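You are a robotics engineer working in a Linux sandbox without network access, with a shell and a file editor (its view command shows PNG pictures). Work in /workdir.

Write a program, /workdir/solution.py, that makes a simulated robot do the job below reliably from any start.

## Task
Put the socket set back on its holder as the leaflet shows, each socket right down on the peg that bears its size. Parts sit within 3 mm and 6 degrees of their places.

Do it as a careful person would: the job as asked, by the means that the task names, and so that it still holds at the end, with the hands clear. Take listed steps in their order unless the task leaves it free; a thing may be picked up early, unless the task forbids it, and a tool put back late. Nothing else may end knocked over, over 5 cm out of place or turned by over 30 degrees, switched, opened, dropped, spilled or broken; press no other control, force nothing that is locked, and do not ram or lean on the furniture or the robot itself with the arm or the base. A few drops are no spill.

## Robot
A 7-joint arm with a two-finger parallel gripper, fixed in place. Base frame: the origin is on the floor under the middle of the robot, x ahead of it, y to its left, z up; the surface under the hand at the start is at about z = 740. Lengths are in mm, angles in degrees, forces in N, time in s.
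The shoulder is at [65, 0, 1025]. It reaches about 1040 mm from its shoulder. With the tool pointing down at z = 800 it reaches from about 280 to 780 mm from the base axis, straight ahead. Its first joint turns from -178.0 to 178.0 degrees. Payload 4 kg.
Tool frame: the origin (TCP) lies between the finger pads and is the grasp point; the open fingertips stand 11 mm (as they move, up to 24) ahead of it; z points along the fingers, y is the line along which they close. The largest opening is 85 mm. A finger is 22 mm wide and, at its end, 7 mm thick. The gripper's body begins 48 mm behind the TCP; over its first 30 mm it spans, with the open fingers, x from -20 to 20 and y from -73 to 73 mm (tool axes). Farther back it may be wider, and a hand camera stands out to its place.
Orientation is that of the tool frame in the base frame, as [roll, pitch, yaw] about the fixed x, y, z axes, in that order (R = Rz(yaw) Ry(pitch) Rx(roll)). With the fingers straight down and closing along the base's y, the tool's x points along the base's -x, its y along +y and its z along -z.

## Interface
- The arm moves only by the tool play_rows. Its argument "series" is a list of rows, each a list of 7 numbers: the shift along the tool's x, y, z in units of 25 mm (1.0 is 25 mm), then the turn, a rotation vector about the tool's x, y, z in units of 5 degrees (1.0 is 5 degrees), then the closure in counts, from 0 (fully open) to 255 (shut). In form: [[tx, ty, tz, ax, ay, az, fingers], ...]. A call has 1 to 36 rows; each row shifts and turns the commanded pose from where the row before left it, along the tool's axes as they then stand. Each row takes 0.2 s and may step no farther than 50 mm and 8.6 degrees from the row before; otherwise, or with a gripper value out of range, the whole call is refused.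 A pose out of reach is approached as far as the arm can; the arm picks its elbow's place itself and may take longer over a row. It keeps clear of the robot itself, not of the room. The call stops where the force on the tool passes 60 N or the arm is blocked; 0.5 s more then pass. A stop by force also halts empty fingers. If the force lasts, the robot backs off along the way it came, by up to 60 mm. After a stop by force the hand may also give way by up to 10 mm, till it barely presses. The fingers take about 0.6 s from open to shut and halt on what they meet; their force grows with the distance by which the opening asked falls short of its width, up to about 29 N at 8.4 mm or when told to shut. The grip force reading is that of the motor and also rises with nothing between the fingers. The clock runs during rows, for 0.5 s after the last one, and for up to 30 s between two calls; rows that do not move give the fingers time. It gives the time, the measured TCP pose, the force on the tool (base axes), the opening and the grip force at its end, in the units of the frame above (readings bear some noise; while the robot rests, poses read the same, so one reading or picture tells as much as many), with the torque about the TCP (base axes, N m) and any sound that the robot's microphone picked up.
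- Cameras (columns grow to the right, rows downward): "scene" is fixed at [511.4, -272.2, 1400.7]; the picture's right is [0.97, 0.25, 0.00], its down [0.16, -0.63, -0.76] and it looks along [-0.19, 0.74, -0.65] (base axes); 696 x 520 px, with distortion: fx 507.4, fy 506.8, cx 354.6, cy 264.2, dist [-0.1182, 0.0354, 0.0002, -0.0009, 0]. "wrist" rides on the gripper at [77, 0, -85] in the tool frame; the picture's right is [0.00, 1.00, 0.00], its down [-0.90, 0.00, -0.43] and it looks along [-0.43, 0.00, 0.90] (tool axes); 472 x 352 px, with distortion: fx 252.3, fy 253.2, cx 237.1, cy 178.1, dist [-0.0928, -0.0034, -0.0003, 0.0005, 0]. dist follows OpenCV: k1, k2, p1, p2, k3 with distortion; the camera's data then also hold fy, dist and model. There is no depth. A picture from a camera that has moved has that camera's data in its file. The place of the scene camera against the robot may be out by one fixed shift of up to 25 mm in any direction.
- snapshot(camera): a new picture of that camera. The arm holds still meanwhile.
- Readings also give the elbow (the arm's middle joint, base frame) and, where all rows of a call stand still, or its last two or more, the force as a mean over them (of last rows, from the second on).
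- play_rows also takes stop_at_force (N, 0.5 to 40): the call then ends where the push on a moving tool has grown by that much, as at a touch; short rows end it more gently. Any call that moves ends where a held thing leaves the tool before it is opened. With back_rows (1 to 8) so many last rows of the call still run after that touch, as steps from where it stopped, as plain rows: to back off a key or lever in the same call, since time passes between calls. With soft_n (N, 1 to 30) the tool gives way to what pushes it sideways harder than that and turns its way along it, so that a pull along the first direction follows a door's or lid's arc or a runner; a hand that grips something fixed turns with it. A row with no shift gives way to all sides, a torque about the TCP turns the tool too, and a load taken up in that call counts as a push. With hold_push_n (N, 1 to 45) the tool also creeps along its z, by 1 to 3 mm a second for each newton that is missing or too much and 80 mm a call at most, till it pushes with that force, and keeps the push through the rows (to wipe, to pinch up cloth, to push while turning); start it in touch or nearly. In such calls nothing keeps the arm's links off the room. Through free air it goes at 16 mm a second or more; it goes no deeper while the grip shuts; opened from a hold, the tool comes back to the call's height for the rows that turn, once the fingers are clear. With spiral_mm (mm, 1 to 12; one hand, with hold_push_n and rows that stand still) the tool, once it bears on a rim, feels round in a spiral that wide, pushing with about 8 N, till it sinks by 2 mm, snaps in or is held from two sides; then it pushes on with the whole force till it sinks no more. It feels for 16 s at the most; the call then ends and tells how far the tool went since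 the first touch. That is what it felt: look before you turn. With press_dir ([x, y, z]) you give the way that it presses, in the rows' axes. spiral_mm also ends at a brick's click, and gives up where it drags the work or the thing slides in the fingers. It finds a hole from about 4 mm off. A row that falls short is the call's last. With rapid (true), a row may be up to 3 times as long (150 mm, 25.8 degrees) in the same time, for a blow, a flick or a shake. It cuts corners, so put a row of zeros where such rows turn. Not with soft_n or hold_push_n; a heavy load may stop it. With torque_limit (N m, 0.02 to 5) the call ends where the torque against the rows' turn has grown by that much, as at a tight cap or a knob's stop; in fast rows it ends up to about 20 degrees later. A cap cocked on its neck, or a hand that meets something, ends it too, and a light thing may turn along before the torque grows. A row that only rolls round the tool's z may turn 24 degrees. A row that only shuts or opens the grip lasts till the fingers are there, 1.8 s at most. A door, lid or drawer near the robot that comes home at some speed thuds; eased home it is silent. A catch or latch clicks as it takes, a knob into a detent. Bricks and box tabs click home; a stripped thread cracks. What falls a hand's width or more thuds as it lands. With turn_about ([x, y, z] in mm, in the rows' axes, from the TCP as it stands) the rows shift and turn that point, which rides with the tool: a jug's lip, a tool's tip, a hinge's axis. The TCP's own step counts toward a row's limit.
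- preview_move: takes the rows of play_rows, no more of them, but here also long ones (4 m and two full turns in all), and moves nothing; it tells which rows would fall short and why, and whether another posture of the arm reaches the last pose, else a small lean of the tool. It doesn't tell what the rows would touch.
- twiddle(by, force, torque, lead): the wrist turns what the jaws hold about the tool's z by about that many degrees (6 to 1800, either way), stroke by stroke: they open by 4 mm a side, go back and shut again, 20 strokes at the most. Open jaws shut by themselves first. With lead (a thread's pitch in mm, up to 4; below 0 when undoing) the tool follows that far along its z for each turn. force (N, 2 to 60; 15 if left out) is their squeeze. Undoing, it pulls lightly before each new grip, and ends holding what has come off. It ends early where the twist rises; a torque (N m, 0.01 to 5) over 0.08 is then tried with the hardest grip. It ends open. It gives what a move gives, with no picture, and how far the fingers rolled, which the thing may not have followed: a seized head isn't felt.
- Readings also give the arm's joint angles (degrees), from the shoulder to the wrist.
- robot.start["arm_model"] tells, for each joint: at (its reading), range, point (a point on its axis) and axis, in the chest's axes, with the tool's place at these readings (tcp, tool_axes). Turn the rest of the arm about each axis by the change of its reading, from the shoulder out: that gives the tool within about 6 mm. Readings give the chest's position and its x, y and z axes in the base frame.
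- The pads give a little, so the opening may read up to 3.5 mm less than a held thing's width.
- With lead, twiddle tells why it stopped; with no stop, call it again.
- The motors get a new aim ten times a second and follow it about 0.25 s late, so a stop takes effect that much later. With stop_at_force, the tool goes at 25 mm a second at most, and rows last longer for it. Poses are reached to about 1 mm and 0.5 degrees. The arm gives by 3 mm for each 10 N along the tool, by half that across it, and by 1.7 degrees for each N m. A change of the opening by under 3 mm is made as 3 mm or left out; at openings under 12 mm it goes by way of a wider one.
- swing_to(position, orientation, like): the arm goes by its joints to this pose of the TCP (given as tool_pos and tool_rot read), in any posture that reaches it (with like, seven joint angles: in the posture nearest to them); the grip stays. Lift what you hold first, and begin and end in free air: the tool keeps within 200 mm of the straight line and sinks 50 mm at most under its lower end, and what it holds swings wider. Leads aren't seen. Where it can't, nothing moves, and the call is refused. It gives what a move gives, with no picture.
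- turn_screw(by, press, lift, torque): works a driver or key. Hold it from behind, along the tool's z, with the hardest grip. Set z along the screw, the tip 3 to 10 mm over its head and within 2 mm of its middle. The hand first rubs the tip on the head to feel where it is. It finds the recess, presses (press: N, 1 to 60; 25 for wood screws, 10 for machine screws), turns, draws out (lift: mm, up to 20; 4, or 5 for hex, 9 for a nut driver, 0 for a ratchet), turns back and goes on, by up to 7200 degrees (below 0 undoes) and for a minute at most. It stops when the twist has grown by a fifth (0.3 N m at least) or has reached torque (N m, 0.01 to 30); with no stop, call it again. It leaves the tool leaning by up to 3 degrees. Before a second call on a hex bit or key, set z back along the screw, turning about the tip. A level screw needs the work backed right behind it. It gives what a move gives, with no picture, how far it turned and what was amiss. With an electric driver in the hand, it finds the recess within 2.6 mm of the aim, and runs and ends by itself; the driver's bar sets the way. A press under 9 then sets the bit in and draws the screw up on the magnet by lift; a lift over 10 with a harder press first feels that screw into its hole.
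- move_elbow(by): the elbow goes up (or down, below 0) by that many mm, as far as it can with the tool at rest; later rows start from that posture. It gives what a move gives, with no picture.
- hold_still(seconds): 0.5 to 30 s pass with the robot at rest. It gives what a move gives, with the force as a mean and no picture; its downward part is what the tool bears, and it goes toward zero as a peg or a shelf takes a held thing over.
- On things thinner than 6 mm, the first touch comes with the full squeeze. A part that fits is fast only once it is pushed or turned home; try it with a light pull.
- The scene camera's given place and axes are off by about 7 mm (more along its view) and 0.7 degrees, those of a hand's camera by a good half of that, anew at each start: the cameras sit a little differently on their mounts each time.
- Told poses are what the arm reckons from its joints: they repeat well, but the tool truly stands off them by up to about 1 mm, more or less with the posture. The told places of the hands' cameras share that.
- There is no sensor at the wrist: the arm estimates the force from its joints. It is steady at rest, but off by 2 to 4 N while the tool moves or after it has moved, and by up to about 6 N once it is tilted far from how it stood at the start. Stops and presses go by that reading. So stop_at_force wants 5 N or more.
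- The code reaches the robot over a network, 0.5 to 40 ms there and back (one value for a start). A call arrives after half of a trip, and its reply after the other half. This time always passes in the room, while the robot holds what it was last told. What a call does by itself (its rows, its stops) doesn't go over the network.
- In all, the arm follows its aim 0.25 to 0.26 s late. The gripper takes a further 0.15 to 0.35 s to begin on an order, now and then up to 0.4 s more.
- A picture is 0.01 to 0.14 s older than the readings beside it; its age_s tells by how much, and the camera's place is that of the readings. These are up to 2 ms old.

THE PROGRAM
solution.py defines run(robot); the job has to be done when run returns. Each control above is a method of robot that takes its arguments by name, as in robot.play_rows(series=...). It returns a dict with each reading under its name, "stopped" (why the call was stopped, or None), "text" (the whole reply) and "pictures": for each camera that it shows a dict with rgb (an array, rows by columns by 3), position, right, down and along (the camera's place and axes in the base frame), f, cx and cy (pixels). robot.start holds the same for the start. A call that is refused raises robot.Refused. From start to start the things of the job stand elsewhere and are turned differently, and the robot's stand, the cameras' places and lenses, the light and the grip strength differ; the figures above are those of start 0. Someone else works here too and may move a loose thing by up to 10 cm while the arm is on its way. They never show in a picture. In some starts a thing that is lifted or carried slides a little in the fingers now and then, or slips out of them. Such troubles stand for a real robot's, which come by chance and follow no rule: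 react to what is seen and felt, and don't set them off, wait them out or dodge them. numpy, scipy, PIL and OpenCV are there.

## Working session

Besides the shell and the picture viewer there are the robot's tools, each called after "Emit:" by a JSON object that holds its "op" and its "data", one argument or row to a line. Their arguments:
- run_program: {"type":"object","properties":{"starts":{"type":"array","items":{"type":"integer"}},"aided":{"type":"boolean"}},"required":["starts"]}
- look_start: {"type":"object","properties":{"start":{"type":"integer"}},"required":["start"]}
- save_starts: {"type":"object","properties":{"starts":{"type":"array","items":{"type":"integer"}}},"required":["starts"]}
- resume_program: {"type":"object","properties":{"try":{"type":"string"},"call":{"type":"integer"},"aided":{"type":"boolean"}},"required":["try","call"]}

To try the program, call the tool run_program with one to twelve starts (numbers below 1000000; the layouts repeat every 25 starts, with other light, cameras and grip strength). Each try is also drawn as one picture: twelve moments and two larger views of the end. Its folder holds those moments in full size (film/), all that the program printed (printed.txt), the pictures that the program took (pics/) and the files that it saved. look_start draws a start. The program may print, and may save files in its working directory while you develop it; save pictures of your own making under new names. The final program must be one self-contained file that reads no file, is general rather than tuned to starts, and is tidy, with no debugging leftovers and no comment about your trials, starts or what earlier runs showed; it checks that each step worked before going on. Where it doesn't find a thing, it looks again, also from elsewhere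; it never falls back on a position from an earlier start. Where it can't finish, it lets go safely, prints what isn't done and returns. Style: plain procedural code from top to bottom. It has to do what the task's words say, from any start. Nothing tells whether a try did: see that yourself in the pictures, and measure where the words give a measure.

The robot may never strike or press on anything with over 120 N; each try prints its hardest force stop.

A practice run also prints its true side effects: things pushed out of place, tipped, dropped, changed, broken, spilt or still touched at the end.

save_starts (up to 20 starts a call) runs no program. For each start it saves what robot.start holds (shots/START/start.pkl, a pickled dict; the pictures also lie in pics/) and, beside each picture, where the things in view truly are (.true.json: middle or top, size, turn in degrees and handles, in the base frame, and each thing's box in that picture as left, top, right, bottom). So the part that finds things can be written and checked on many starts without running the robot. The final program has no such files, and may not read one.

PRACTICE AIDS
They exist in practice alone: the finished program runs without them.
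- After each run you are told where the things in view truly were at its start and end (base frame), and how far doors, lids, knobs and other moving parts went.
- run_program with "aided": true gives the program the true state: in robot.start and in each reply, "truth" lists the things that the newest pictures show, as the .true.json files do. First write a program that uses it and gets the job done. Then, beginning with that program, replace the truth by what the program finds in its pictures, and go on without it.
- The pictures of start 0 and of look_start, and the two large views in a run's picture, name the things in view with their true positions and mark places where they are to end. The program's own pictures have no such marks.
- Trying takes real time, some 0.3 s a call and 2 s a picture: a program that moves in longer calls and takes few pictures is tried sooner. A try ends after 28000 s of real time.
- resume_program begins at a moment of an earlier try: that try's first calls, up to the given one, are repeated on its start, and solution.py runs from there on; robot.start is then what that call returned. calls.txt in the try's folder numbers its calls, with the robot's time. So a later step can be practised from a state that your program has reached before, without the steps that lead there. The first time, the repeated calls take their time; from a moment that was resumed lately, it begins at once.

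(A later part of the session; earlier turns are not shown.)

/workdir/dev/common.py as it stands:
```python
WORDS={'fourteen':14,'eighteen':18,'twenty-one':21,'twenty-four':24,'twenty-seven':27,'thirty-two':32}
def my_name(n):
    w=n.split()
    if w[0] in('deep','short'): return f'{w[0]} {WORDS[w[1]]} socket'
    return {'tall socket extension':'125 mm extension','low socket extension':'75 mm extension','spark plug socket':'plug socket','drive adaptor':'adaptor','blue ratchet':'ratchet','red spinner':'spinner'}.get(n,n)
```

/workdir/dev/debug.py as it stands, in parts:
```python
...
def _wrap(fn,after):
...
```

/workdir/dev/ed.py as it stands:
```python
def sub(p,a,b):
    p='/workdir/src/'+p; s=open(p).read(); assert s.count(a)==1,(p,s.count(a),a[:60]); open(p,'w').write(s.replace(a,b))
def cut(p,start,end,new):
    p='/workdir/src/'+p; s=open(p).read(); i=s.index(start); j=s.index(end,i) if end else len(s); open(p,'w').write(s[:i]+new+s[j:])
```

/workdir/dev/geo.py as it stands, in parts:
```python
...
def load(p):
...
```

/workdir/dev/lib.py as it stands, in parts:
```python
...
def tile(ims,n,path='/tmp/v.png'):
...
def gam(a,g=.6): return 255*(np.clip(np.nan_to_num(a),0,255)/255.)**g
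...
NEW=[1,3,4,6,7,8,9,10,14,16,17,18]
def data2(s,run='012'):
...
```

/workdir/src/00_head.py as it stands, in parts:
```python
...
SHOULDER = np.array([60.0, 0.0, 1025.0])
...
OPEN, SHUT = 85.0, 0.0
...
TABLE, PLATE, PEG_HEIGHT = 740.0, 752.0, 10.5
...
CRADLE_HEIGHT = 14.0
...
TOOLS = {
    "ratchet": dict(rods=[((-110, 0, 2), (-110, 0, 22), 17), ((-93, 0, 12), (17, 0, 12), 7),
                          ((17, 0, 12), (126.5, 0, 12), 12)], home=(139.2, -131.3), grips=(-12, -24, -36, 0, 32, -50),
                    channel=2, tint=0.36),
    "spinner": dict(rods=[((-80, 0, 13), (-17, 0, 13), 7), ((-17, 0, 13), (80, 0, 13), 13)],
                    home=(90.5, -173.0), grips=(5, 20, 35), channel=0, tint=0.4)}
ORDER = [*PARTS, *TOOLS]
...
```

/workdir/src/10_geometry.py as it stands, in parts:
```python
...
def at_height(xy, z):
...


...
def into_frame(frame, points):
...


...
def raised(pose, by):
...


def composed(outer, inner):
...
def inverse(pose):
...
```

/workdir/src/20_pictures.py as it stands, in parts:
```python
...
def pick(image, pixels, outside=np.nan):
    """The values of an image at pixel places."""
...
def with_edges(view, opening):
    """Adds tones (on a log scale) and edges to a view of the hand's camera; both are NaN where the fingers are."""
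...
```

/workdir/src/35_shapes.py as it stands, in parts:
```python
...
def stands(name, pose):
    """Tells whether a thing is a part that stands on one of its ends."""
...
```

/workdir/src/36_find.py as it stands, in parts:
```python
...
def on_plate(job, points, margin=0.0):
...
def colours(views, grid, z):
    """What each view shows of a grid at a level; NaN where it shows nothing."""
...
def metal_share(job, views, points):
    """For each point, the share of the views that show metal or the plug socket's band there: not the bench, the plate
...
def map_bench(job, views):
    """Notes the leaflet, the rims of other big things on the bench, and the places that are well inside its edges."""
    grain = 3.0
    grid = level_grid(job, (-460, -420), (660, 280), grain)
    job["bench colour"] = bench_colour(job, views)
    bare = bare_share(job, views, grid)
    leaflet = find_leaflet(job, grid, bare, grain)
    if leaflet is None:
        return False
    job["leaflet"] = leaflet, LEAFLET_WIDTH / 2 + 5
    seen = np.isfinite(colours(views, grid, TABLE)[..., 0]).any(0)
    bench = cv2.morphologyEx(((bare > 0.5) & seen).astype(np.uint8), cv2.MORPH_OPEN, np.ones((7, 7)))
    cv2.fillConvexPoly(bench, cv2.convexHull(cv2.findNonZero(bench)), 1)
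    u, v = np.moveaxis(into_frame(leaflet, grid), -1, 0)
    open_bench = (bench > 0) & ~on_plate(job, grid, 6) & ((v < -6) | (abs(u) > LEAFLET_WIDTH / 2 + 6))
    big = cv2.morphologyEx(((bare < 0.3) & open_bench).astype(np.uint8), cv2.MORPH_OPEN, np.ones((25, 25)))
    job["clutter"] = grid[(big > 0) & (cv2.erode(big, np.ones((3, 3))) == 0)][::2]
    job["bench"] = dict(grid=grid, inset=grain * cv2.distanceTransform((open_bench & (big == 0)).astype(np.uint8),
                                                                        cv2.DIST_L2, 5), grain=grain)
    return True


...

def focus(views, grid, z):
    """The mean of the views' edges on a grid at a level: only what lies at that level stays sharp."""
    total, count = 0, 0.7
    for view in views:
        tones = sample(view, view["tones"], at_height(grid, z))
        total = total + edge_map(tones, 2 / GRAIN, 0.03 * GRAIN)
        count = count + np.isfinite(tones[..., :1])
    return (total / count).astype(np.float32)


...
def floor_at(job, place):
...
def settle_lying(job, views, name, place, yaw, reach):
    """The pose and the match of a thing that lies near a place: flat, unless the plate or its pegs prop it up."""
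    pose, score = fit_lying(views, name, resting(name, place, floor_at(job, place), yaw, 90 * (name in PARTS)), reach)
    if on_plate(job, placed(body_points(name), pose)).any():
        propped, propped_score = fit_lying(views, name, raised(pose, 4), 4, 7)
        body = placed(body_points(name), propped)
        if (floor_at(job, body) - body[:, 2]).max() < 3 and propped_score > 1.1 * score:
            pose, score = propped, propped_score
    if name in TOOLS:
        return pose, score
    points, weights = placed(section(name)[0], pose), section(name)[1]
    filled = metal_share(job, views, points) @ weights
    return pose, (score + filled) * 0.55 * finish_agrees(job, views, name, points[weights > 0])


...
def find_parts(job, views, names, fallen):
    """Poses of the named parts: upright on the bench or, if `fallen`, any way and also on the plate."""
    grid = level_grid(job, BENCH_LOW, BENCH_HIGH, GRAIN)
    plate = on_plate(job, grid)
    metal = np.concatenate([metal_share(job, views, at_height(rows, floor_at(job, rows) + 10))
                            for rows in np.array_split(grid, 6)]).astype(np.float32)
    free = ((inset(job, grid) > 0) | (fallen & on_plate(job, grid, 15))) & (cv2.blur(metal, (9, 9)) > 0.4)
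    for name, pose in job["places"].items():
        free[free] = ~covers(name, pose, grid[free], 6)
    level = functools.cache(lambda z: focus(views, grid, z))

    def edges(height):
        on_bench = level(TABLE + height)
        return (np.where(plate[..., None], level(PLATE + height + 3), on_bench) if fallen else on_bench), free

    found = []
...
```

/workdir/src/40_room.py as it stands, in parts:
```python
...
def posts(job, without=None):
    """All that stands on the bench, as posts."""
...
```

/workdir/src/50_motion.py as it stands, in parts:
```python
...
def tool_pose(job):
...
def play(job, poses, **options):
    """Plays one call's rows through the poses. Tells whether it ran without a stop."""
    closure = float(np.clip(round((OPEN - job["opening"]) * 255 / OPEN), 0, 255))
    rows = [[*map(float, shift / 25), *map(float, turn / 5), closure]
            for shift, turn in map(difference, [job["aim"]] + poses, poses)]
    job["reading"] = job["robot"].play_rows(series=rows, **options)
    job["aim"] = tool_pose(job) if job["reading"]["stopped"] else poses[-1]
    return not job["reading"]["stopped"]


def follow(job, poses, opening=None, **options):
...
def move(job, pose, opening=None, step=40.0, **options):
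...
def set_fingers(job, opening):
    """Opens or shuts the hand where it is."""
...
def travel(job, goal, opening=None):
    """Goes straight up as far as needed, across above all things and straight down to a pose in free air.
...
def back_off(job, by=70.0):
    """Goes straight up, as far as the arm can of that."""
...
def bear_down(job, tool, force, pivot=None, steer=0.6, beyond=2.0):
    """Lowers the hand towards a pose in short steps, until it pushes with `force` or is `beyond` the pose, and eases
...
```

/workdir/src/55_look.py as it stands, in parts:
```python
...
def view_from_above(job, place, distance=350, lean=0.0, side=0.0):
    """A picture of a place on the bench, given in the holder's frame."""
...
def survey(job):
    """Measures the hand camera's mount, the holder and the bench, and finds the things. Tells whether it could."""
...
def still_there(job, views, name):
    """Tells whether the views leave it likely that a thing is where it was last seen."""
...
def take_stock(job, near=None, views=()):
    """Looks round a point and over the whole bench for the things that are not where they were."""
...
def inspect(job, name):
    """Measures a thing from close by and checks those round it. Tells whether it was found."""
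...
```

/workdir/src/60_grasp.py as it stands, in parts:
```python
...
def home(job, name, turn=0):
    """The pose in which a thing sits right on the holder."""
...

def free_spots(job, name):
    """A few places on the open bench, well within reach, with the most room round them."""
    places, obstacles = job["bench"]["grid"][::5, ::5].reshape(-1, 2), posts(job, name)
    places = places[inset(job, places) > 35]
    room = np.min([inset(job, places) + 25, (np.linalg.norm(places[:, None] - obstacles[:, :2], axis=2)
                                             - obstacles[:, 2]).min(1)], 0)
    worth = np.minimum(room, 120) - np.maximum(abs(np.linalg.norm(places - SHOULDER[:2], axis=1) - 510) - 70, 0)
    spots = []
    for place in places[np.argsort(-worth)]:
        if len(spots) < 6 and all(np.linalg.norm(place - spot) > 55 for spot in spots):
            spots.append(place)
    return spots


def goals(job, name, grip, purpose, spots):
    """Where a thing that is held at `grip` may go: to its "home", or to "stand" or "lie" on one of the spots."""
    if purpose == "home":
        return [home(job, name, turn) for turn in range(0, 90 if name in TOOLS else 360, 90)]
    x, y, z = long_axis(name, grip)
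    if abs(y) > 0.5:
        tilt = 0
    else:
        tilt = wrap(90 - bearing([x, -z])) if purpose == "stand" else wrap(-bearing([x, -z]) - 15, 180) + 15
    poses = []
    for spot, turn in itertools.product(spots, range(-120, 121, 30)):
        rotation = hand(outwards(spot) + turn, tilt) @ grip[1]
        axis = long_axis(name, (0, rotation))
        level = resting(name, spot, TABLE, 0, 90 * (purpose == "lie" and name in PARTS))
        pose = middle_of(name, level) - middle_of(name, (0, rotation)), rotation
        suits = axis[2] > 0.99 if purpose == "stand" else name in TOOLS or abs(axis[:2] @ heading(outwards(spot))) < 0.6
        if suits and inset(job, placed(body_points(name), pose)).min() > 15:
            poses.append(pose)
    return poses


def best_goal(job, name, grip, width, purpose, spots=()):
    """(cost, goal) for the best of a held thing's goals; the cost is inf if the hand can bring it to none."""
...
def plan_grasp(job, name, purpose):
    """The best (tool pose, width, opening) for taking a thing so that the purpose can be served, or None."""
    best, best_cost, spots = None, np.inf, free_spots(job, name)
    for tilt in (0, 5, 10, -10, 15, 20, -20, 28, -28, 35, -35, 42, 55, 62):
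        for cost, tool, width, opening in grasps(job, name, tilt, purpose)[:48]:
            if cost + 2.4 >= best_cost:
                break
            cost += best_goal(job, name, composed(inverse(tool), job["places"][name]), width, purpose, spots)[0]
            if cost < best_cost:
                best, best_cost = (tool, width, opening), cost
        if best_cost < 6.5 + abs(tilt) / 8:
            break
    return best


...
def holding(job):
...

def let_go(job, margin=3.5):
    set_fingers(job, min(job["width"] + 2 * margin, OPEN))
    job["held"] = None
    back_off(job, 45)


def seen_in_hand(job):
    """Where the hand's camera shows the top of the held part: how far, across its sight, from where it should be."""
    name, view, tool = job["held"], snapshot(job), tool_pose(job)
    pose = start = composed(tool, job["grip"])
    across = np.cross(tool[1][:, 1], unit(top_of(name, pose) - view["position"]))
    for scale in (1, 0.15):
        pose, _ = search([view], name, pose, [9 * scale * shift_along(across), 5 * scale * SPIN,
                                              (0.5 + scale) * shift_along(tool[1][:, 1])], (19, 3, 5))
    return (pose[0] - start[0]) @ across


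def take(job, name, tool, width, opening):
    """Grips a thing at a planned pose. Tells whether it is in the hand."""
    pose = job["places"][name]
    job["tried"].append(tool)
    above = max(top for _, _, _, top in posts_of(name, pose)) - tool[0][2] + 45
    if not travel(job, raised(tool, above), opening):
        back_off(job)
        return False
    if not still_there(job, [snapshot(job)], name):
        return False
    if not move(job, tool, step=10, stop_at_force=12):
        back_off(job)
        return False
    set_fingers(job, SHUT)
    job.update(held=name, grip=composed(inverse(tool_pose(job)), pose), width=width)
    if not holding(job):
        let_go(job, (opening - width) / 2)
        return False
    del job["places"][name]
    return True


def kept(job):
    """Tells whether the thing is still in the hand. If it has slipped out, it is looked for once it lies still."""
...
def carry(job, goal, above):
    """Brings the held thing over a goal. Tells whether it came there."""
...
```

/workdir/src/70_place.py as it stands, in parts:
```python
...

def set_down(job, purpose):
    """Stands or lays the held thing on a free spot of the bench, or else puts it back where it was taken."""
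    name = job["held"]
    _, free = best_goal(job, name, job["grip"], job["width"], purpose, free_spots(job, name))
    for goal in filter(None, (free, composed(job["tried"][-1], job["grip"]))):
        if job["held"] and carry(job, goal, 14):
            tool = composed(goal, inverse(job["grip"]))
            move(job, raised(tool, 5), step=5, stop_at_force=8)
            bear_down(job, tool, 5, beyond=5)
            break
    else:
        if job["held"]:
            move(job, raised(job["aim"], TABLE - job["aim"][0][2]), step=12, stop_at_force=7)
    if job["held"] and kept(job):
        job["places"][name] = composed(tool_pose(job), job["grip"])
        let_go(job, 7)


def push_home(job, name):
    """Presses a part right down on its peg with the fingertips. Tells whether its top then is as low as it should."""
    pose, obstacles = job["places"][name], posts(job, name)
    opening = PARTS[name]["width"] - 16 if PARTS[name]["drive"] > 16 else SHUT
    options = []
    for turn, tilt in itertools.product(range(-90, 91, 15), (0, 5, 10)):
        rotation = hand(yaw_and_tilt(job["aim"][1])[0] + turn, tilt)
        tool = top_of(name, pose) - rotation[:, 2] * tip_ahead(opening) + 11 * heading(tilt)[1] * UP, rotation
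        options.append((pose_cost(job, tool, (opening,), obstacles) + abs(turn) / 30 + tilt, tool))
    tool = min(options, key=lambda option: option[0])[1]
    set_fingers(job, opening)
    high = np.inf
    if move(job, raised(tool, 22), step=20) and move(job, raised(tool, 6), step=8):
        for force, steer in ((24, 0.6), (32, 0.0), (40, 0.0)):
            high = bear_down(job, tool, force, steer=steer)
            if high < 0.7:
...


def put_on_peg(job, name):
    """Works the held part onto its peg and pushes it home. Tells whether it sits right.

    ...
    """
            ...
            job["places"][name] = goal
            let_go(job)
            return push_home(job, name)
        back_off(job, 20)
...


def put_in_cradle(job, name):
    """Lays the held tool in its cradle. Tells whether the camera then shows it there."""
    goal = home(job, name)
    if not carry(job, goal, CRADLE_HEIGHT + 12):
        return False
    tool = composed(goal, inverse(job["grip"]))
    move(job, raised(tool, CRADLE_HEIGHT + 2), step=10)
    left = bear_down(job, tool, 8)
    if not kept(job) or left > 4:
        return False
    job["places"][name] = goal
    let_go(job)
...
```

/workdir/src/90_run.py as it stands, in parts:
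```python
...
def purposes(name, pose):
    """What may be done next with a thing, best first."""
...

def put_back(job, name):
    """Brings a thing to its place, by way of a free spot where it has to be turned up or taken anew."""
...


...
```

View /tmp/v.png

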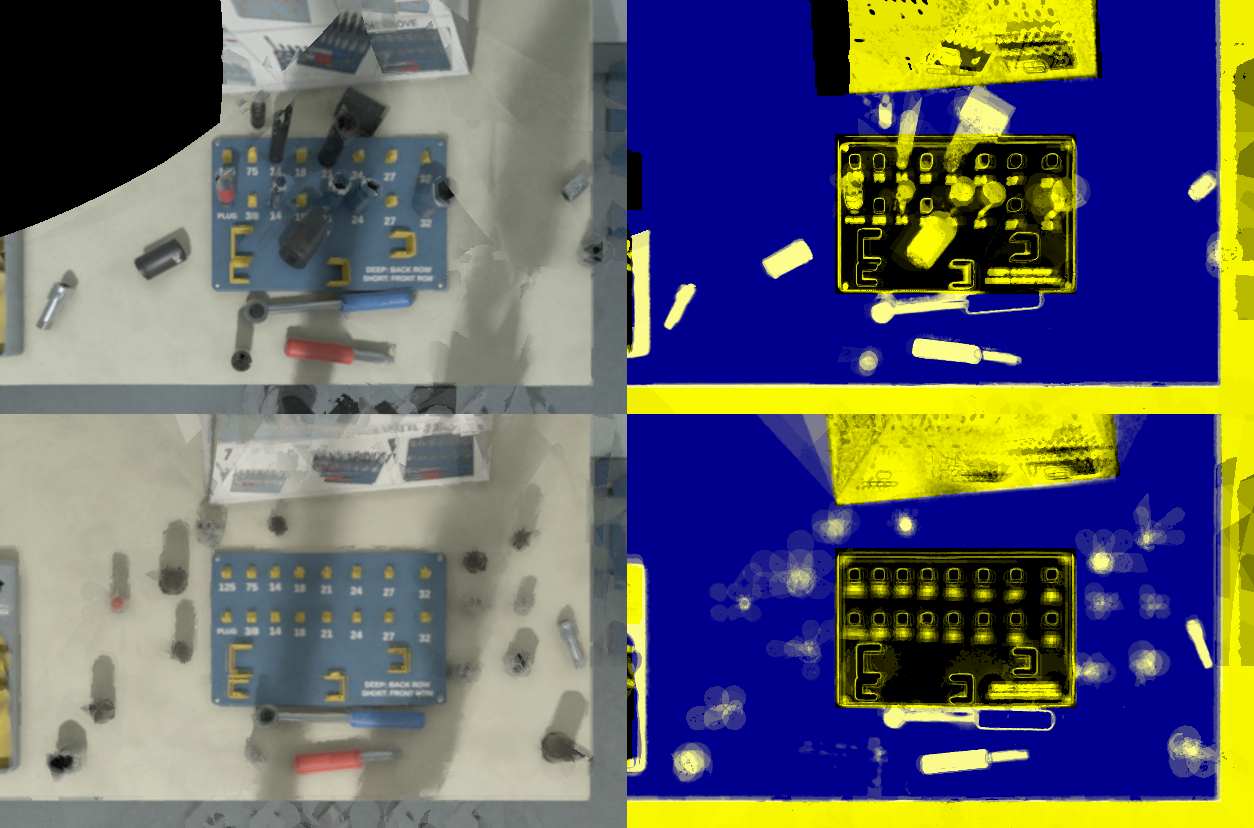

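```bash
cd /workdir && python - <<'E'
exec(open('/workdir/dev/ed.py').read())
sub('36_find.py','''    free = ((inset(job, grid) > 0) | (fallen & on_plate(job, grid, 15))) & (cv2.blur(metal, (9, 9)) > 0.4)
''','''    free = (inset(job, grid) > 0) | (fallen & on_plate(job, grid, 15))
''')
sub('36_find.py','''    metal = np.concatenate([metal_share(job, views, at_height(rows, floor_at(job, rows) + 10))
                            for rows in np.array_split(grid, 6)]).astype(np.float32)
''','''    metal = fallen and np.concatenate([metal_share(job, views, at_height(rows, floor_at(job, rows) + 10))
                                       for rows in np.array_split(grid, 6)]).astype(np.float32)
''')
sub('36_find.py',"(score + filled) * 0.55 *","(score + filled) * 0.46 *")
cut('36_find.py','''    big = cv2.morphologyEx(((bare < 0.3)''','def focus(','''    covered = cv2.morphologyEx((bare < 0.4).astype(np.uint8), cv2.MORPH_CLOSE, np.ones((7, 7))) & open_bench
    big = cv2.morphologyEx(covered, cv2.MORPH_OPEN, np.ones((25, 25)))
    job["clutter"] = grid[(big > 0) & (cv2.erode(big, np.ones((3, 3))) == 0)][::2]
    job["bench"] = dict(grid=grid, grain=grain, **{
        area: grain * cv2.distanceTransform(mask.astype(np.uint8), cv2.DIST_L2, 5)
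        for area, mask in (("whole", bench), ("open", open_bench & (big == 0)))})
    return True


def inset(job, points, area="open"):
    """How far places lie inside the "whole" bench, or inside the "open" bench beside the plate and other big things."""
    bench = job["bench"]
    cells = (into_frame(job["holder"], points) - into_frame(job["holder"], bench["grid"][0, 0])) / bench["grain"]
    return pick(bench[area], cells, 0.0)


''')
cut('60_grasp.py','def free_spots(','def goals(','''def free_spots(job, name, near):
    """A few places on the open bench, well within reach and away from its edges, with the most room round them."""
    places, obstacles = job["bench"]["grid"][::5, ::5].reshape(-1, 2), posts(job, name)
    places = places[(inset(job, places) > 35) & (inset(job, places, "whole") > 65)]
    room = np.min([inset(job, places) + 25, inset(job, places, "whole") - 25,
                   (np.linalg.norm(places[:, None] - obstacles[:, :2], axis=2) - obstacles[:, 2]).min(1)], 0)
    worth = (np.minimum(room, 100) - np.maximum(abs(np.linalg.norm(places - SHOULDER[:2], axis=1) - 510) - 70, 0) / 2
             - np.linalg.norm(places - near[:2], axis=1) / 20)
    spots = []
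    for place in places[np.argsort(-worth)]:
        if len(spots) < 8 and all(np.linalg.norm(place - spot) > 55 for spot in spots):
            spots.append(place)
    return spots


''')
sub('60_grasp.py',"spots = None, np.inf, free_spots(job, name)",'spots = None, np.inf, free_spots(job, name, job["places"][name][0])')
sub('60_grasp.py','''    job.update(held=name, grip=composed(inverse(tool_pose(job)), pose), width=width)
    if not holding(job):
        let_go(job, (opening - width) / 2)
        return False
    del job["places"][name]
''','''    if abs(job["reading"]["opening"] - width + 0.5) > (3.5 if name in TOOLS or stands(name, pose) else 6):
        let_go(job, opening)
        return False
    job.update(held=name, grip=composed(inverse(tool_pose(job)), pose), width=job["reading"]["opening"] + 0.5,
               spots=free_spots(job, name, pose[0]))
    del job["places"][name]
''')
cut('60_grasp.py','def let_go(','def seen_in_hand(','''def let_go(job, opening):
    set_fingers(job, min(opening, OPEN))
    job["held"] = None
    back_off(job, 45)


''')
cut('70_place.py','def set_down(','def push_home(','''def lower_onto(job, goal):
    """Brings the held thing down on the bench at a goal. Tells whether it came all the way down."""
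    if not carry(job, goal, 14):
        return False
    tool = composed(goal, inverse(job["grip"]))
    move(job, raised(tool, 5), step=5, stop_at_force=8)
    return bear_down(job, tool, 5, beyond=5) < 4.5


def set_down(job, purpose):
    """Stands or lays the held thing on a free spot of the bench, or else puts it back where it was taken."""
    name = job["held"]
    _, free = best_goal(job, name, job["grip"], job["width"], purpose, job["spots"])
    placed_well = free is not None and lower_onto(job, free)
    if job["held"] and not placed_well:
        back_off(job, 25)
        if not lower_onto(job, composed(job["tried"][-1], job["grip"])) and job["held"]:
            move(job, raised(job["aim"], TABLE - job["aim"][0][2]), step=12, stop_at_force=7)
    if job["held"] and kept(job):
        job["places"][name] = composed(tool_pose(job), job["grip"])
        let_go(job, job["width"] + 14)
        if not placed_well:
            take_stock(job)


''')
sub('70_place.py','''    tool = min(options, key=lambda option: option[0])[1]
    set_fingers(job, opening)
    high = np.inf
    if move(job, raised(tool, 22), step=20) and move(job, raised(tool, 6), step=8):
''','''    cost, tool = min(options, key=lambda option: option[0])
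    high = np.inf
    if cost < np.inf and travel(job, raised(tool, 22), opening) and move(job, raised(tool, 8), step=8):
''')
sub('70_place.py','''            let_go(job)
            return push_home(job, name)''','''            let_go(job, job["width"] + 7)
            return push_home(job, name)''')
cut('70_place.py','def put_in_cradle(',None,'''def put_in_cradle(job, name):
    """Lays the held tool in its cradle, and lets go of it if it goes right down."""
    goal = home(job, name)
    if carry(job, goal, CRADLE_HEIGHT + 12):
        tool = composed(goal, inverse(job["grip"]))
        move(job, raised(tool, CRADLE_HEIGHT + 2), step=10)
        left = bear_down(job, tool, 8)
        if kept(job) and left < 4:
            job["places"][name] = goal
            let_go(job, job["width"] + 7)
''')
cut('90_run.py','def put_back(',None,'''def sits_right(job, name):
    """Tells whether a thing that has just been measured is in its place; a part on its peg is pressed to make sure."""
    pose, goal = job["places"][name], home(job, name)
    off = pose[0] - goal[0]
    if name in TOOLS:
        return np.linalg.norm(off) < 2.4 and np.trace(pose[1].T @ goal[1]) > 2.997
    if pose[1][2, 2] < 0.9 or np.hypot(*off[:2]) > 2.5 or off[2] > 6.5:
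        return False
    job["places"][name] = goal
    if push_home(job, name):
        return True
    job["places"][name] = pose
    return False


def put_back(job, name):
    """Brings a thing to its place, by way of a free spot where it has to be turned up or taken anew."""
    for _ in range(12):
        if not inspect(job, name):
            return False
        if sits_right(job, name):
            return True
        plans = ((purpose, plan_grasp(job, name, purpose)) for purpose in purposes(name, job["places"][name]))
        purpose, plan = next(((purpose, plan) for purpose, plan in plans if plan), (None, None))
        if plan is None:
            return False
        if not take(job, name, *plan):
            continue
        if purpose == "home":
            if name in TOOLS:
                put_in_cradle(job, name)
            elif put_on_peg(job, name):
                return True
            purpose = "lie" if name in TOOLS else "stand"
        if job["held"]:
            set_down(job, purpose)
    return False


def check_holder(job):
    """Looks over the holder, and counts what no longer shows in its place as not done."""
    views = [view_from_above(job, place, 300) for place in ((30, -150), (30, 0), (150, 0), (270, 0), (270, -150), (150, -110))]
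    job["done"] = {name for name in job["done"] if still_there(job, views, name)}


def run(robot):
    job = dict(robot=robot, reading=robot.start, opening=OPEN, mount=np.zeros(6), places={}, clutter=[], done=set(),
               held=None, tried=[], scans=0)
    job["aim"] = tool_pose(job)
    if survey(job):
        for _ in range(3):
            for name in ORDER:
                if name not in job["done"] and put_back(job, name):
                    job["done"].add(name)
            check_holder(job)
            if len(job["done"]) == len(ORDER):
                print("The socket set is back on its holder.")
                return
    else:
        print("The holder could not be found.")
    print("Not done:", ", ".join(name for name in ORDER if name not in job["done"]))
''')
sub('50_motion.py','''    job["reading"] = job["robot"].play_rows(series=rows, **options)
''','''    try:
        job["reading"] = job["robot"].play_rows(series=rows, **options)
    except job["robot"].Refused:
        return False
''')
E
sed -i "/_wrap('put_in_cradle'/d" dev/hooks.txt
cat >> dev/hooks.txt <<'E'
_wrap('take_stock',lambda j,a,k,r:'done')
_wrap('check_holder',lambda j,a,k,r:f"not done {[n for n in ORDER if n not in j['done']]}")
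E
cat > /tmp/a.py <<'E'
exec(open('dev/lib.py').read())
ims=[]; J={}
for s in NEW:
    d=data2(s); job=pickle.load(open('cache/jobs.pkl','rb'))[s]
    views=[with_edges(v,85) for v in d['views']]
    if s==NEW[0]: print(d.keys(),job.keys())
    ok=map_bench(job,views); g=job['bench']['grid']; im=gam(np.nan_to_num(np.nanmedian(colours(views,g,TABLE),0)))
    im[job['bench']['open']==0]*=[1,.55,.55]; ims.append(im[::-1]); job.update(tried=[],held=None,scans=0); J[s]=job
    for p in free_spots(job,'adaptor',job['places']['adaptor'][0]): cv2.circle(im,tuple(((into_frame(job['holder'],p)-[-460,-420])/3).astype(int).tolist()),3,(0,0,255),-1)
pickle.dump(J,open('cache/jobs.pkl','wb')); tile(ims,4)
E
cp cache/jobs.pkl cache/jobs_old.pkl; rm -f /tmp/v.png; python /tmp/a.py 2>&1 | grep -v Warn | tail -5
```

```text
  ok=map_bench(job,views); g=job['bench']['grid']; im=gam(np.nan_to_num(np.nanmedian(colours(views,g,TABLE),0)))
dict_keys(['T', 'CT', 'views', 'close', 'holder', 'mount', 'scene']) dict_keys(['holder', 'places', 'done', 'held', 'bench colour', 'leaflet', 'clutter', 'bench'])
```

View /tmp/v.png

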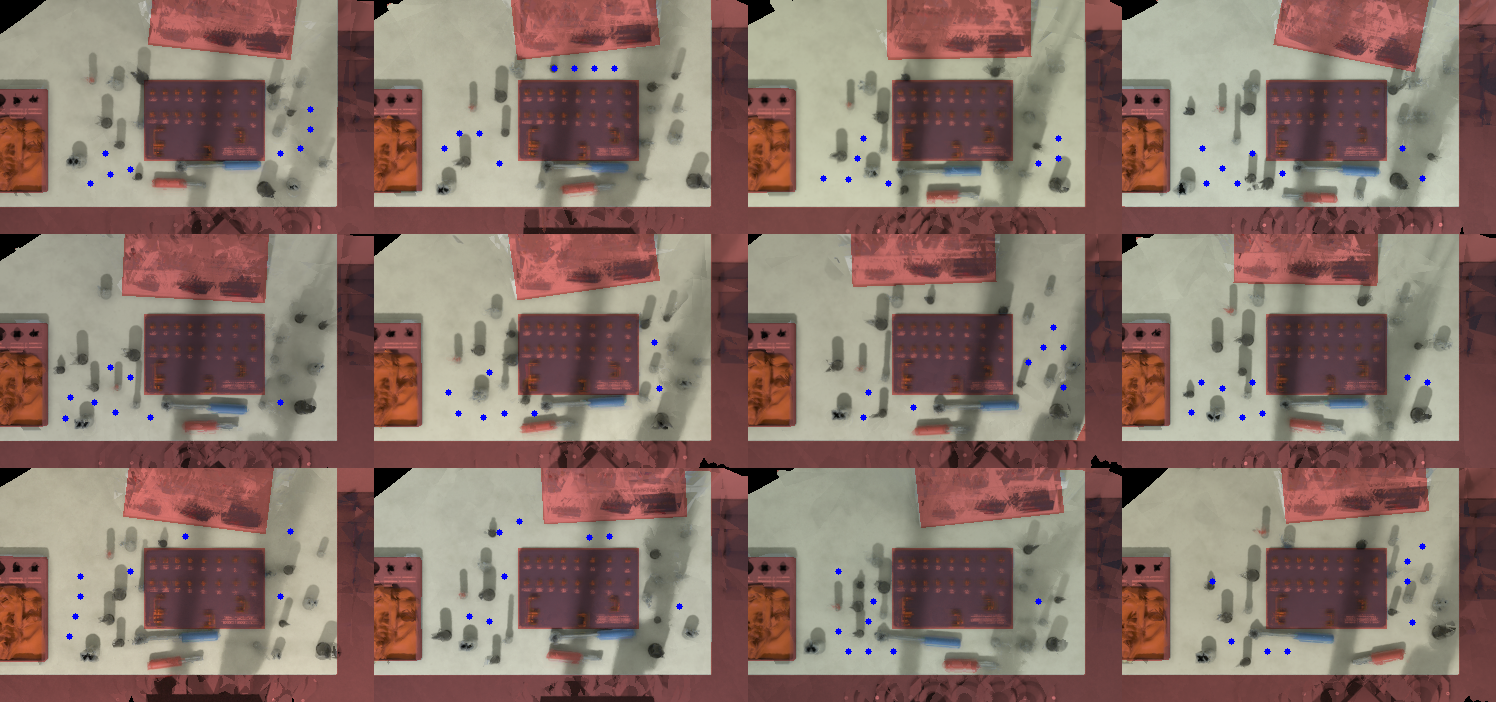

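```bash
cd /workdir && ls && wc -l src/*.py && cat dev/build.sh && cat src/00_head.py src/10_geometry.py
```

```text
cache
dev
pics
runs
shots
solution.py
src
start0
   67 src/00_head.py
  109 src/10_geometry.py
   87 src/20_pictures.py
  111 src/30_holder.py
  150 src/35_shapes.py
  303 src/36_find.py
   98 src/40_room.py
  214 src/50_motion.py
  214 src/55_look.py
  208 src/60_grasp.py
   85 src/70_place.py
   74 src/90_run.py
 1720 total
#!/bin/bash
cd /workdir
if [ "$1" = final ]; then cat src/*.py > solution.py; else (cat src/*.py dev/common.py $1; echo "_HOOKS=r'''"; cat dev/hooks.txt; echo "'''"; cat dev/debug.py) > solution.py; fi
python -c "import ast;ast.parse(open('solution.py').read())" && (python -m pyflakes solution.py 2>/dev/null; wc -l solution.py)
"""Puts the socket set back on its holder, in the order of the leaflet.

Lengths are in mm and angles in degrees. A pose is (position, rotation matrix) of the tool in the base frame.
The dict `job` carries the robot, its last reading and all that has been found so far.
"""
import functools
import itertools

import cv2
import numpy as np
from scipy.optimize import least_squares, linear_sum_assignment
from scipy.spatial.transform import Rotation

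# The arm and the hand.
SHOULDER = np.array([60.0, 0.0, 1025.0])
UPPER_ARM, FOREARM, WRIST_TO_TCP = 421.0, 314.4, 309.5
MAST, MOST_TURN = np.array([-73.0, 131.0]), 88.0  # the stand's mast, from the shoulder, and how far joint 1 may near it
CAMERA_AT = np.array([77.0, 0.0, -85.0])
CAMERA_LEAN = 25.5
OPEN, SHUT = 85.0, 0.0

# The holder. Its frame begins at the back left peg; u runs along the rows and v towards the leaflet.
TABLE, PLATE, PEG_HEIGHT = 740.0, 752.0, 10.5
PLATE_U, PLATE_V = (-23.0, 327.0), (-195.5, 35.0)
PEG_U = (0.0, 37.3, 72.45, 109.45, 149.5, 194.3, 243.0, 296.9)
BACK_ROW, FRONT_ROW = 0.0, -66.4
PEGS = np.array([(u, v) for v in (BACK_ROW, FRONT_ROW) for u in PEG_U])
PEG_CORNERS = np.array([(a * half, b * half, z) for a in (-1, 1) for b in (-1, 1)
                        for half, z in ((6.18, 0.0), (6.18, 7.9), (4.18, 10.4))])
CRADLE_HEIGHT = 14.0
CRADLE_WALLS = np.array([(u, v) for ends, sides in (((9, 37), (-110, -152.5)), ((242, 269.5), (-115.5, -147)),
                                                     ((7, 31), (-160.5, -185)), ((148, 174), (-156, -190)))
                         for u in np.linspace(*ends, 8) for v in sides])

# The leaflet leans back from its lower edge.
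LEAFLET_LEAN, LEAFLET_TOP, LEAFLET_WIDTH = 30.0, 1005.0, 420.0

# The stretch of bench that is searched, in the holder's frame, and the height allowed for other things on it.
BENCH_LOW, BENCH_HIGH = np.array([-340.0, -380.0]), np.array([600.0, 240.0])
CLUTTER_HEIGHT = 60.0
GRAIN = 1.25

# The upright parts, in the leaflet's order: kind, peg, diameter, height and the width of the hexagon or square on top.
SQUARE = 12.7
SIZES = ((14, 22), (18, 26), (21, 30), (24, 34), (27, 38), (32, 44))
PARTS = {name: dict(zip(("kind", "peg", "width", "height", "drive"), figures)) for name, *figures in (
    ("75 mm extension", "extension", 1, 23, 75, 12.5),
    ("125 mm extension", "extension", 0, 23, 125, 12.5),
    *((f"deep {size} socket", "deep", 2 + i, width, 66, size) for i, (size, width) in enumerate(SIZES)),
    ("adaptor", "adaptor", 9, 23, 40, 9.5),
    ("plug socket", "plug", 8, 23, 64, 16),
    *((f"short {size} socket", "short", 10 + i, width, 38, size) for i, (size, width) in enumerate(SIZES)))}

# The two tools lie along their x, handle last: their rods (end, other end, radius), their place on the holder,
# the places where they may be gripped, and the colour channel in which the handle stands out, by how much.
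TOOLS = {
    "ratchet": dict(rods=[((-110, 0, 2), (-110, 0, 22), 17), ((-93, 0, 12), (17, 0, 12), 7),
                          ((17, 0, 12), (126.5, 0, 12), 12)], home=(139.2, -131.3), grips=(-12, -24, -36, 0, 32, -50),
                    channel=2, tint=0.36),
    "spinner": dict(rods=[((-80, 0, 13), (-17, 0, 13), 7), ((-17, 0, 13), (80, 0, 13), 13)],
                    home=(90.5, -173.0), grips=(5, 20, 35), channel=0, tint=0.4)}
ORDER = [*PARTS, *TOOLS]

# The ways in which a fit may change a pose, and the least match of edges at which a thing counts as found.
SHIFT_X, SHIFT_Y, SHIFT_Z, SPIN = np.eye(7)[[0, 1, 2, 6]]
UP = np.array([0.0, 0.0, 1.0])
FOUND = 0.42


# ---------------------------------------------------------------- geometry

def wrap(angle, period=360.0):
    return (angle + period / 2) % period - period / 2


def heading(angle):
    """The level unit vector (or vectors) at this angle."""
    return np.stack([np.cos(np.radians(angle)), np.sin(np.radians(angle))], -1)


def bearing(vector):
    return np.degrees(np.arctan2(vector[1], vector[0]))


def rot_z(angle):
    c, s = heading(angle)
    return np.array([[c, -s, 0], [s, c, 0], [0, 0, 1]])


def rot_y(angle):
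    c, s = heading(angle)
    return np.array([[c, 0, s], [0, 1, 0], [-s, 0, c]])


def at_height(xy, z):
    xy = np.asarray(xy, float)
    return np.concatenate([xy, np.broadcast_to(np.asarray(z, float)[..., None], xy.shape[:-1] + (1,))], -1)


def from_frame(frame, points):
    """Base x, y of points given in a level frame (x, y, yaw)."""
    return np.asarray(points, float) @ rot_z(frame[2])[:2, :2].T + frame[:2]


def into_frame(frame, points):
    return (np.asarray(points, float)[..., :2] - frame[:2]) @ rot_z(frame[2])[:2, :2]


def hand(yaw, tilt):
    """The tool's rotation: the camera's side faces `yaw`, and the fingers lean that way by `tilt`."""
    return rot_z(yaw) @ rot_y(-tilt) @ np.diag([1.0, -1.0, -1.0])


def yaw_and_tilt(rotation):
    yaw = bearing([-rotation[1, 1], rotation[0, 1]])
    along = rot_z(-yaw) @ rotation[:, 2]
    return yaw, bearing([-along[2], along[0]])


def raised(pose, by):
    return pose[0] + [0, 0, by], pose[1]


def composed(outer, inner):
    return outer[0] + outer[1] @ inner[0], outer[1] @ inner[1]


def inverse(pose):
    return -pose[1].T @ pose[0], pose[1].T


def turned(pose, pivot, angle):
    """The pose, turned about the vertical through a point."""
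    return pivot + rot_z(angle) @ (pose[0] - pivot), rot_z(angle) @ pose[1]


def outwards(point):
    """The bearing of a point from the robot."""
    return bearing(point[:2] - SHOULDER[:2])


def wrist_of(pose):
    """The place of the wrist, from the shoulder."""
    return pose[0] - WRIST_TO_TCP * pose[1][:, 2] - SHOULDER


def posture(pose):
    """The joint angles that reach a pose with the elbow up, but aside where the mast is in its way."""
    wrist = wrist_of(pose)
    turn = min(bearing(wrist), MOST_TURN)
    ahead = wrist[:2] @ heading(turn)
    share = (wrist @ wrist + UPPER_ARM ** 2 - FOREARM ** 2) / (2 * UPPER_ARM * np.hypot(ahead, wrist[2]))
    lean = bearing([wrist[2], ahead]) - np.degrees(np.arccos(np.clip(share, -1, 1)))
    upper_arm = rot_z(turn) @ rot_y(lean)
    x, y, z = wrist @ upper_arm - UPPER_ARM * UP
    twist, bend = -bearing([max(x, 1e-3), y]), bearing([z, np.hypot(x, y)])
    rest = (upper_arm @ rot_z(-twist) @ rot_y(bend)).T @ pose[1] @ rot_z(180)
    return np.array([turn, lean, twist, bend, -bearing(rest[:2, 2]),
                     np.degrees(np.arccos(np.clip(rest[2, 2], -1, 1))), -bearing([-rest[2, 0], rest[2, 1]])])


def pose_of(joints):
    """The pose that joint angles give."""
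    upper_arm = rot_z(joints[0]) @ rot_y(joints[1])
    forearm = upper_arm @ rot_z(-joints[2]) @ rot_y(joints[3])
    tool = forearm @ rot_z(-joints[4]) @ rot_y(joints[5]) @ rot_z(180 - joints[6])
    return SHOULDER + UPPER_ARM * upper_arm[:, 2] + FOREARM * forearm[:, 2] + WRIST_TO_TCP * tool[:, 2], tool


def joint_room(pose):
    """Degrees to spare at the joint that is nearest to the end of its working range."""
    joints = posture(pose)
    elbow = UPPER_ARM * heading(joints[1])[1] * heading(joints[0])
    to_mast = np.linalg.norm(np.linspace(elbow, wrist_of(pose)[:2], 8) - MAST, axis=1).min()
    return min(joints[1] - 2, 55 - abs(joints[2]), joints[3] - 14, 142 - joints[3], 120 - abs(joints[4]),
               113 - joints[5], joints[5] - 8, 165 - abs(joints[6]), to_mast - 72)
```

```bash
cd /workdir && cat src/20_pictures.py src/30_holder.py
```

```text
# ---------------------------------------------------------------- pictures

def prepared(picture):
    """A picture with its camera's axes as a matrix and its pixels as floats."""
    return dict(picture, position=np.asarray(picture["position"], float), pixels=picture["rgb"].astype(np.float32),
                axes=np.array([picture["right"], picture["down"], picture["along"]], float))


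def corrected(view, mount):
    """The view of a camera that is off its told place by `mount`: a shift and a turn in its own axes."""
    return dict(view, position=view["position"] + mount[:3] @ view["axes"],
                axes=Rotation.from_rotvec(mount[3:], degrees=True).as_matrix() @ view["axes"])


def project(view, points):
    """Pixel places of base points; points far outside the field of view land far outside the picture."""
    local = (np.asarray(points) - view["position"]) @ view["axes"].T
    depth = np.maximum(local[..., 2], 1e-3)
    x, y = np.clip(local[..., 0] / depth, -9, 9), np.clip(local[..., 1] / depth, -9, 9)
    k1, k2, p1, p2, k3 = view["dist"]
    r2 = np.minimum(x * x + y * y, 2.2)
    gain = 1 + r2 * (k1 + r2 * (k2 + r2 * k3))
    return np.stack([view["f"] * (x * gain + 2 * p1 * x * y + p2 * (r2 + 2 * x * x)) + view["cx"],
                     view["fy"] * (y * gain + 2 * p2 * x * y + p1 * (r2 + 2 * y * y)) + view["cy"]], -1)


def sight_lines(view, pixels):
    lens = np.array([[view["f"], 0, view["cx"]], [0, view["fy"], view["cy"]], [0, 0, 1]])
    flat = cv2.undistortPointsIter(np.asarray(pixels, float).reshape(-1, 1, 2), lens, np.asarray(view["dist"], float),
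                                   None, None, (cv2.TERM_CRITERIA_COUNT, 30, 0)).reshape(-1, 2)
    lines = at_height(flat, 1.0) @ view["axes"]
    return lines / np.linalg.norm(lines, axis=1, keepdims=True)


def on_level(view, pixels, z):
    """Base x, y where the sight lines through pixels meet the level z."""
    lines = sight_lines(view, pixels)
    return view["position"][:2] + lines[:, :2] * ((z - view["position"][2]) / np.minimum(lines[:, 2:], -1e-3))


def pick(image, pixels, outside=np.nan):
    """The values of an image at pixel places."""
    flat = pixels.astype(np.float32).reshape(-1, 2)
    rows = np.resize(flat, (-(-len(flat) // 1024), 1024, 2))
    values = cv2.remap(image, rows, None, cv2.INTER_LINEAR, borderValue=(outside,) * 4)
    return values.reshape((-1,) + image.shape[2:])[:len(flat)].reshape(pixels.shape[:-1] + image.shape[2:])


def sample(view, image, points, outside=np.nan):
    """The values of an image that belongs to the view, at base points."""
    return pick(image, project(view, points), outside)


def edge_map(tones, reach, floor):
    """The edges of a colour image, each pixel as a vector at twice its edge's angle and about 1 long where sharp."""
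    across, down = (np.nan_to_num(cv2.Sobel(tones, -1, *order, scale=1 / 8)) for order in ((1, 0), (0, 1)))
    xx, yy, xy = (cv2.transform(product, np.full((1, 3), 1 / 3))
                  for product in (across * across, down * down, across * down))
    return np.dstack([xx - yy, 2 * xy]) / (cv2.GaussianBlur(xx + yy, (0, 0), reach) + floor ** 2)[..., None]


def with_edges(view, opening):
    """Adds tones (on a log scale) and edges to a view of the hand's camera; both are NaN where the fingers are."""
    camera = dict(view, position=CAMERA_AT, axes=np.array([[0, 1, 0], [-1, 0, 0], [0, 0, 1]]) @ rot_y(CAMERA_LEAN))
    points = hand_points(round(opening))
    fingers = np.zeros(view["pixels"].shape[:2], np.uint8)
    for point in points[(points[:, 2] > -60) & (points[:, 0] < 30)]:
        cv2.circle(fingers, tuple(project(camera, point).astype(int).tolist()), 7 if point[2] > -25 else 16, 1, -1)
    tones = np.log(cv2.GaussianBlur(view["pixels"], (0, 0), 0.5) + 15)
    edges = edge_map(tones, 1.8, 0.03)
    tones[fingers > 0] = edges[fingers > 0] = np.nan
    return dict(view, tones=tones, edges=edges)


def warmth(view, blur=0.6):
    """Red against blue, from -1 to 1: high on yellow and red things, low on blue ones."""
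    smooth = cv2.GaussianBlur(view["pixels"], (0, 0), blur)
    return (smooth[..., 0] - smooth[..., 2]) / (smooth[..., 0] + smooth[..., 2] + 10)


def blobs(image, level, zoom=3):
    """Middles and areas, in pixels, of the patches where an image passes a level."""
    mask = cv2.resize(image, None, fx=zoom, fy=zoom, interpolation=cv2.INTER_LINEAR) > level
    _, _, stats, middles = cv2.connectedComponentsWithStats(mask.astype(np.uint8))
    return (middles[1:] + 0.5) / zoom - 0.5, stats[1:, cv2.CC_STAT_AREA] / zoom ** 2


# ---------------------------------------------------------------- the holder and the hand camera's mount

def plate_rim(margin):
    """Points round the plate, `margin` outside its edges, in the holder's frame."""
    u, v = (np.linspace(low - margin, high + margin, 9) for low, high in (PLATE_U, PLATE_V))
    return np.array([(a, b) for a in u for b in v if a in u[[0, -1]] or b in v[[0, -1]]])


def spot_holder(view):
    """The holder's frame as one picture gives it (yellow pegs and cradles on a blue plate), or None."""
    warm = warmth(view)
    relief = warm - cv2.medianBlur((warm * 127 + 128).astype(np.uint8), 21) / np.float32(127) + 128 / 127
    middles, areas = blobs(relief, 0.25)
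    if len(middles) < 8:
        return None
    spots = on_level(view, middles, PLATE + 6)
    scale = view["f"] / np.linalg.norm(at_height(spots, PLATE) - view["position"], axis=1)
    spots = spots[(areas > 50 * scale ** 2) & (areas < 450 * scale ** 2)][:150]
    rims = np.array([plate_rim(-12), plate_rim(16)])
    best, best_score = None, 0.0
    for a, b in itertools.permutations(spots, 2):
        if abs(np.linalg.norm(a - b) - abs(FRONT_ROW)) > 7:
            continue
        for u in PEG_U:
            frame = np.array([0, 0, bearing(a - b) - 90])
            frame[:2] = a - from_frame(frame, [u, BACK_ROW])
            for reach in (14, 9, 6):
                apart = np.linalg.norm(from_frame(frame, PEGS)[:, None] - spots, axis=2)
                found = apart.min(1) < reach
                if found.sum() < 4:
                    break
                model, seen = PEGS[found] @ [1, 1j], spots[apart.argmin(1)[found]] @ [1, 1j]
                turn = np.angle(np.vdot(model - model.mean(), seen - seen.mean()))
                origin = seen.mean() - model.mean() * np.exp(1j * turn)
                frame = np.array([origin.real, origin.imag, np.degrees(turn)])
            if found.sum() < 9:
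                continue
            inside, outside = sample(view, warm, at_height(from_frame(frame, rims), PLATE))
            astray = np.sum(inside > -0.05) + np.sum(outside < -0.05)
            score = np.clip(1 - (apart.min(1) / 12) ** 2, 0, 1).sum() - astray / 2 + 4
            if score > best_score:
                best, best_score = frame, score
    return best


def peg_outline(view, place, yaw):
    """The middle, in pixels, and the area of a peg's outline."""
    corners = project(view, PEG_CORNERS @ rot_z(yaw).T + at_height(place, PLATE))
    hull = corners[cv2.convexHull(corners.astype(np.float32), returnPoints=False)[:, 0]]
    following = np.roll(hull, -1, 0)
    cross = hull[:, 0] * following[:, 1] - hull[:, 1] * following[:, 0]
    if abs(cross.sum()) < 1e-3:
        return hull.mean(0), 0.0
    return (hull + following).T @ cross / (3 * cross.sum()), abs(cross.sum()) / 2


def seen_pegs(view, frame, reach):
    """(peg's number, pixel place) for the bare pegs that show whole, within `reach` mm of where the frame has them."""
    warm = warmth(view)
    places = from_frame(frame, PEGS)
    on_pegs = sample(view, warm, at_height(places, PLATE + 6), 0.0)
    beside = sample(view, warm, at_height(from_frame(frame, PEGS + [17, 10]), PLATE), 0.0)
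    if not (on_pegs > 0.3).any() or not (beside < -0.1).any():
        return []
    middles, areas = blobs(warm, 0.45 * np.median(beside[beside < -0.1]) + 0.55 * np.median(on_pegs[on_pegs > 0.3]), 4)
    found = []
    for number, place in enumerate(places):
        middle, area = peg_outline(view, place, frame[2])
        fitting = middles[(areas > 0.75 * area) & (areas < 1.25 * area)]
        apart = np.linalg.norm(fitting - middle, axis=1)
        inside = np.all((middle > np.sqrt(area)) & (middle < np.array(warm.shape[::-1]) - np.sqrt(area)))
        if inside and len(fitting) and apart.min() < reach * np.sqrt(area) / 13:
            found.append((number, fitting[apart.argmin()]))
    return found


def fit_mount(views, sightings, mount, holder):
    """The hand camera's mount and the holder's frame that best explain the sighted pegs, and the misfit in pixels."""
    def misfit(x):
        places = from_frame(x[6:9], PEGS)
        errors = []
        for view, pegs, slack in zip(views, sightings, x[9:].reshape(-1, 3)):
            view = corrected(dict(view, position=view["position"] + slack), x[:6])
            errors += [peg_outline(view, places[number], x[8])[0] - pixel for number, pixel in pegs]
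        return np.concatenate([x[:3] / 20, x[3:6] / 2, x[9:]] + errors)

    fit = least_squares(misfit, np.r_[mount, holder, np.zeros(3 * len(views))], loss="soft_l1", f_scale=0.4, xtol=1e-5)
    return fit.x[:6], fit.x[6:9], np.percentile(abs(fit.fun[6 + 3 * len(views):]), 80)


def calibrate(views, guess):
    """The hand camera's mount and the holder's frame, from uncorrected views of the pegs; None if they disagree."""
    frames = [(view, spot_holder(corrected(view, guess))) for view in views]
    frames = [(view, frame) for view, frame in frames if frame is not None]
    groups = {tuple(i for i, (_, other) in enumerate(frames)
                    if np.linalg.norm(from_frame(other, PEGS) - from_frame(frame, PEGS), axis=1).max() < 22)
              for _, frame in frames}
    best, most = None, 90
    for group in sorted(groups, key=len, reverse=True)[:4]:
        sightings = [seen_pegs(corrected(frames[i][0], guess), frames[i][1], 4.0) for i in group]
        if len(group) < 3 or sum(map(len, sightings)) < 20:
            continue
        mount, holder, _ = fit_mount([frames[i][0] for i in group], sightings, guess, frames[group[0]][1])
        sightings = [seen_pegs(corrected(view, mount), holder, 5.0) for view in views]
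        if sum(map(len, sightings)) > 1.1 * most:
            mount, holder, misfit = fit_mount(views, sightings, mount, holder)
            if misfit < 0.6:
                best, most = (mount, holder), sum(map(len, sightings))
    return best
```

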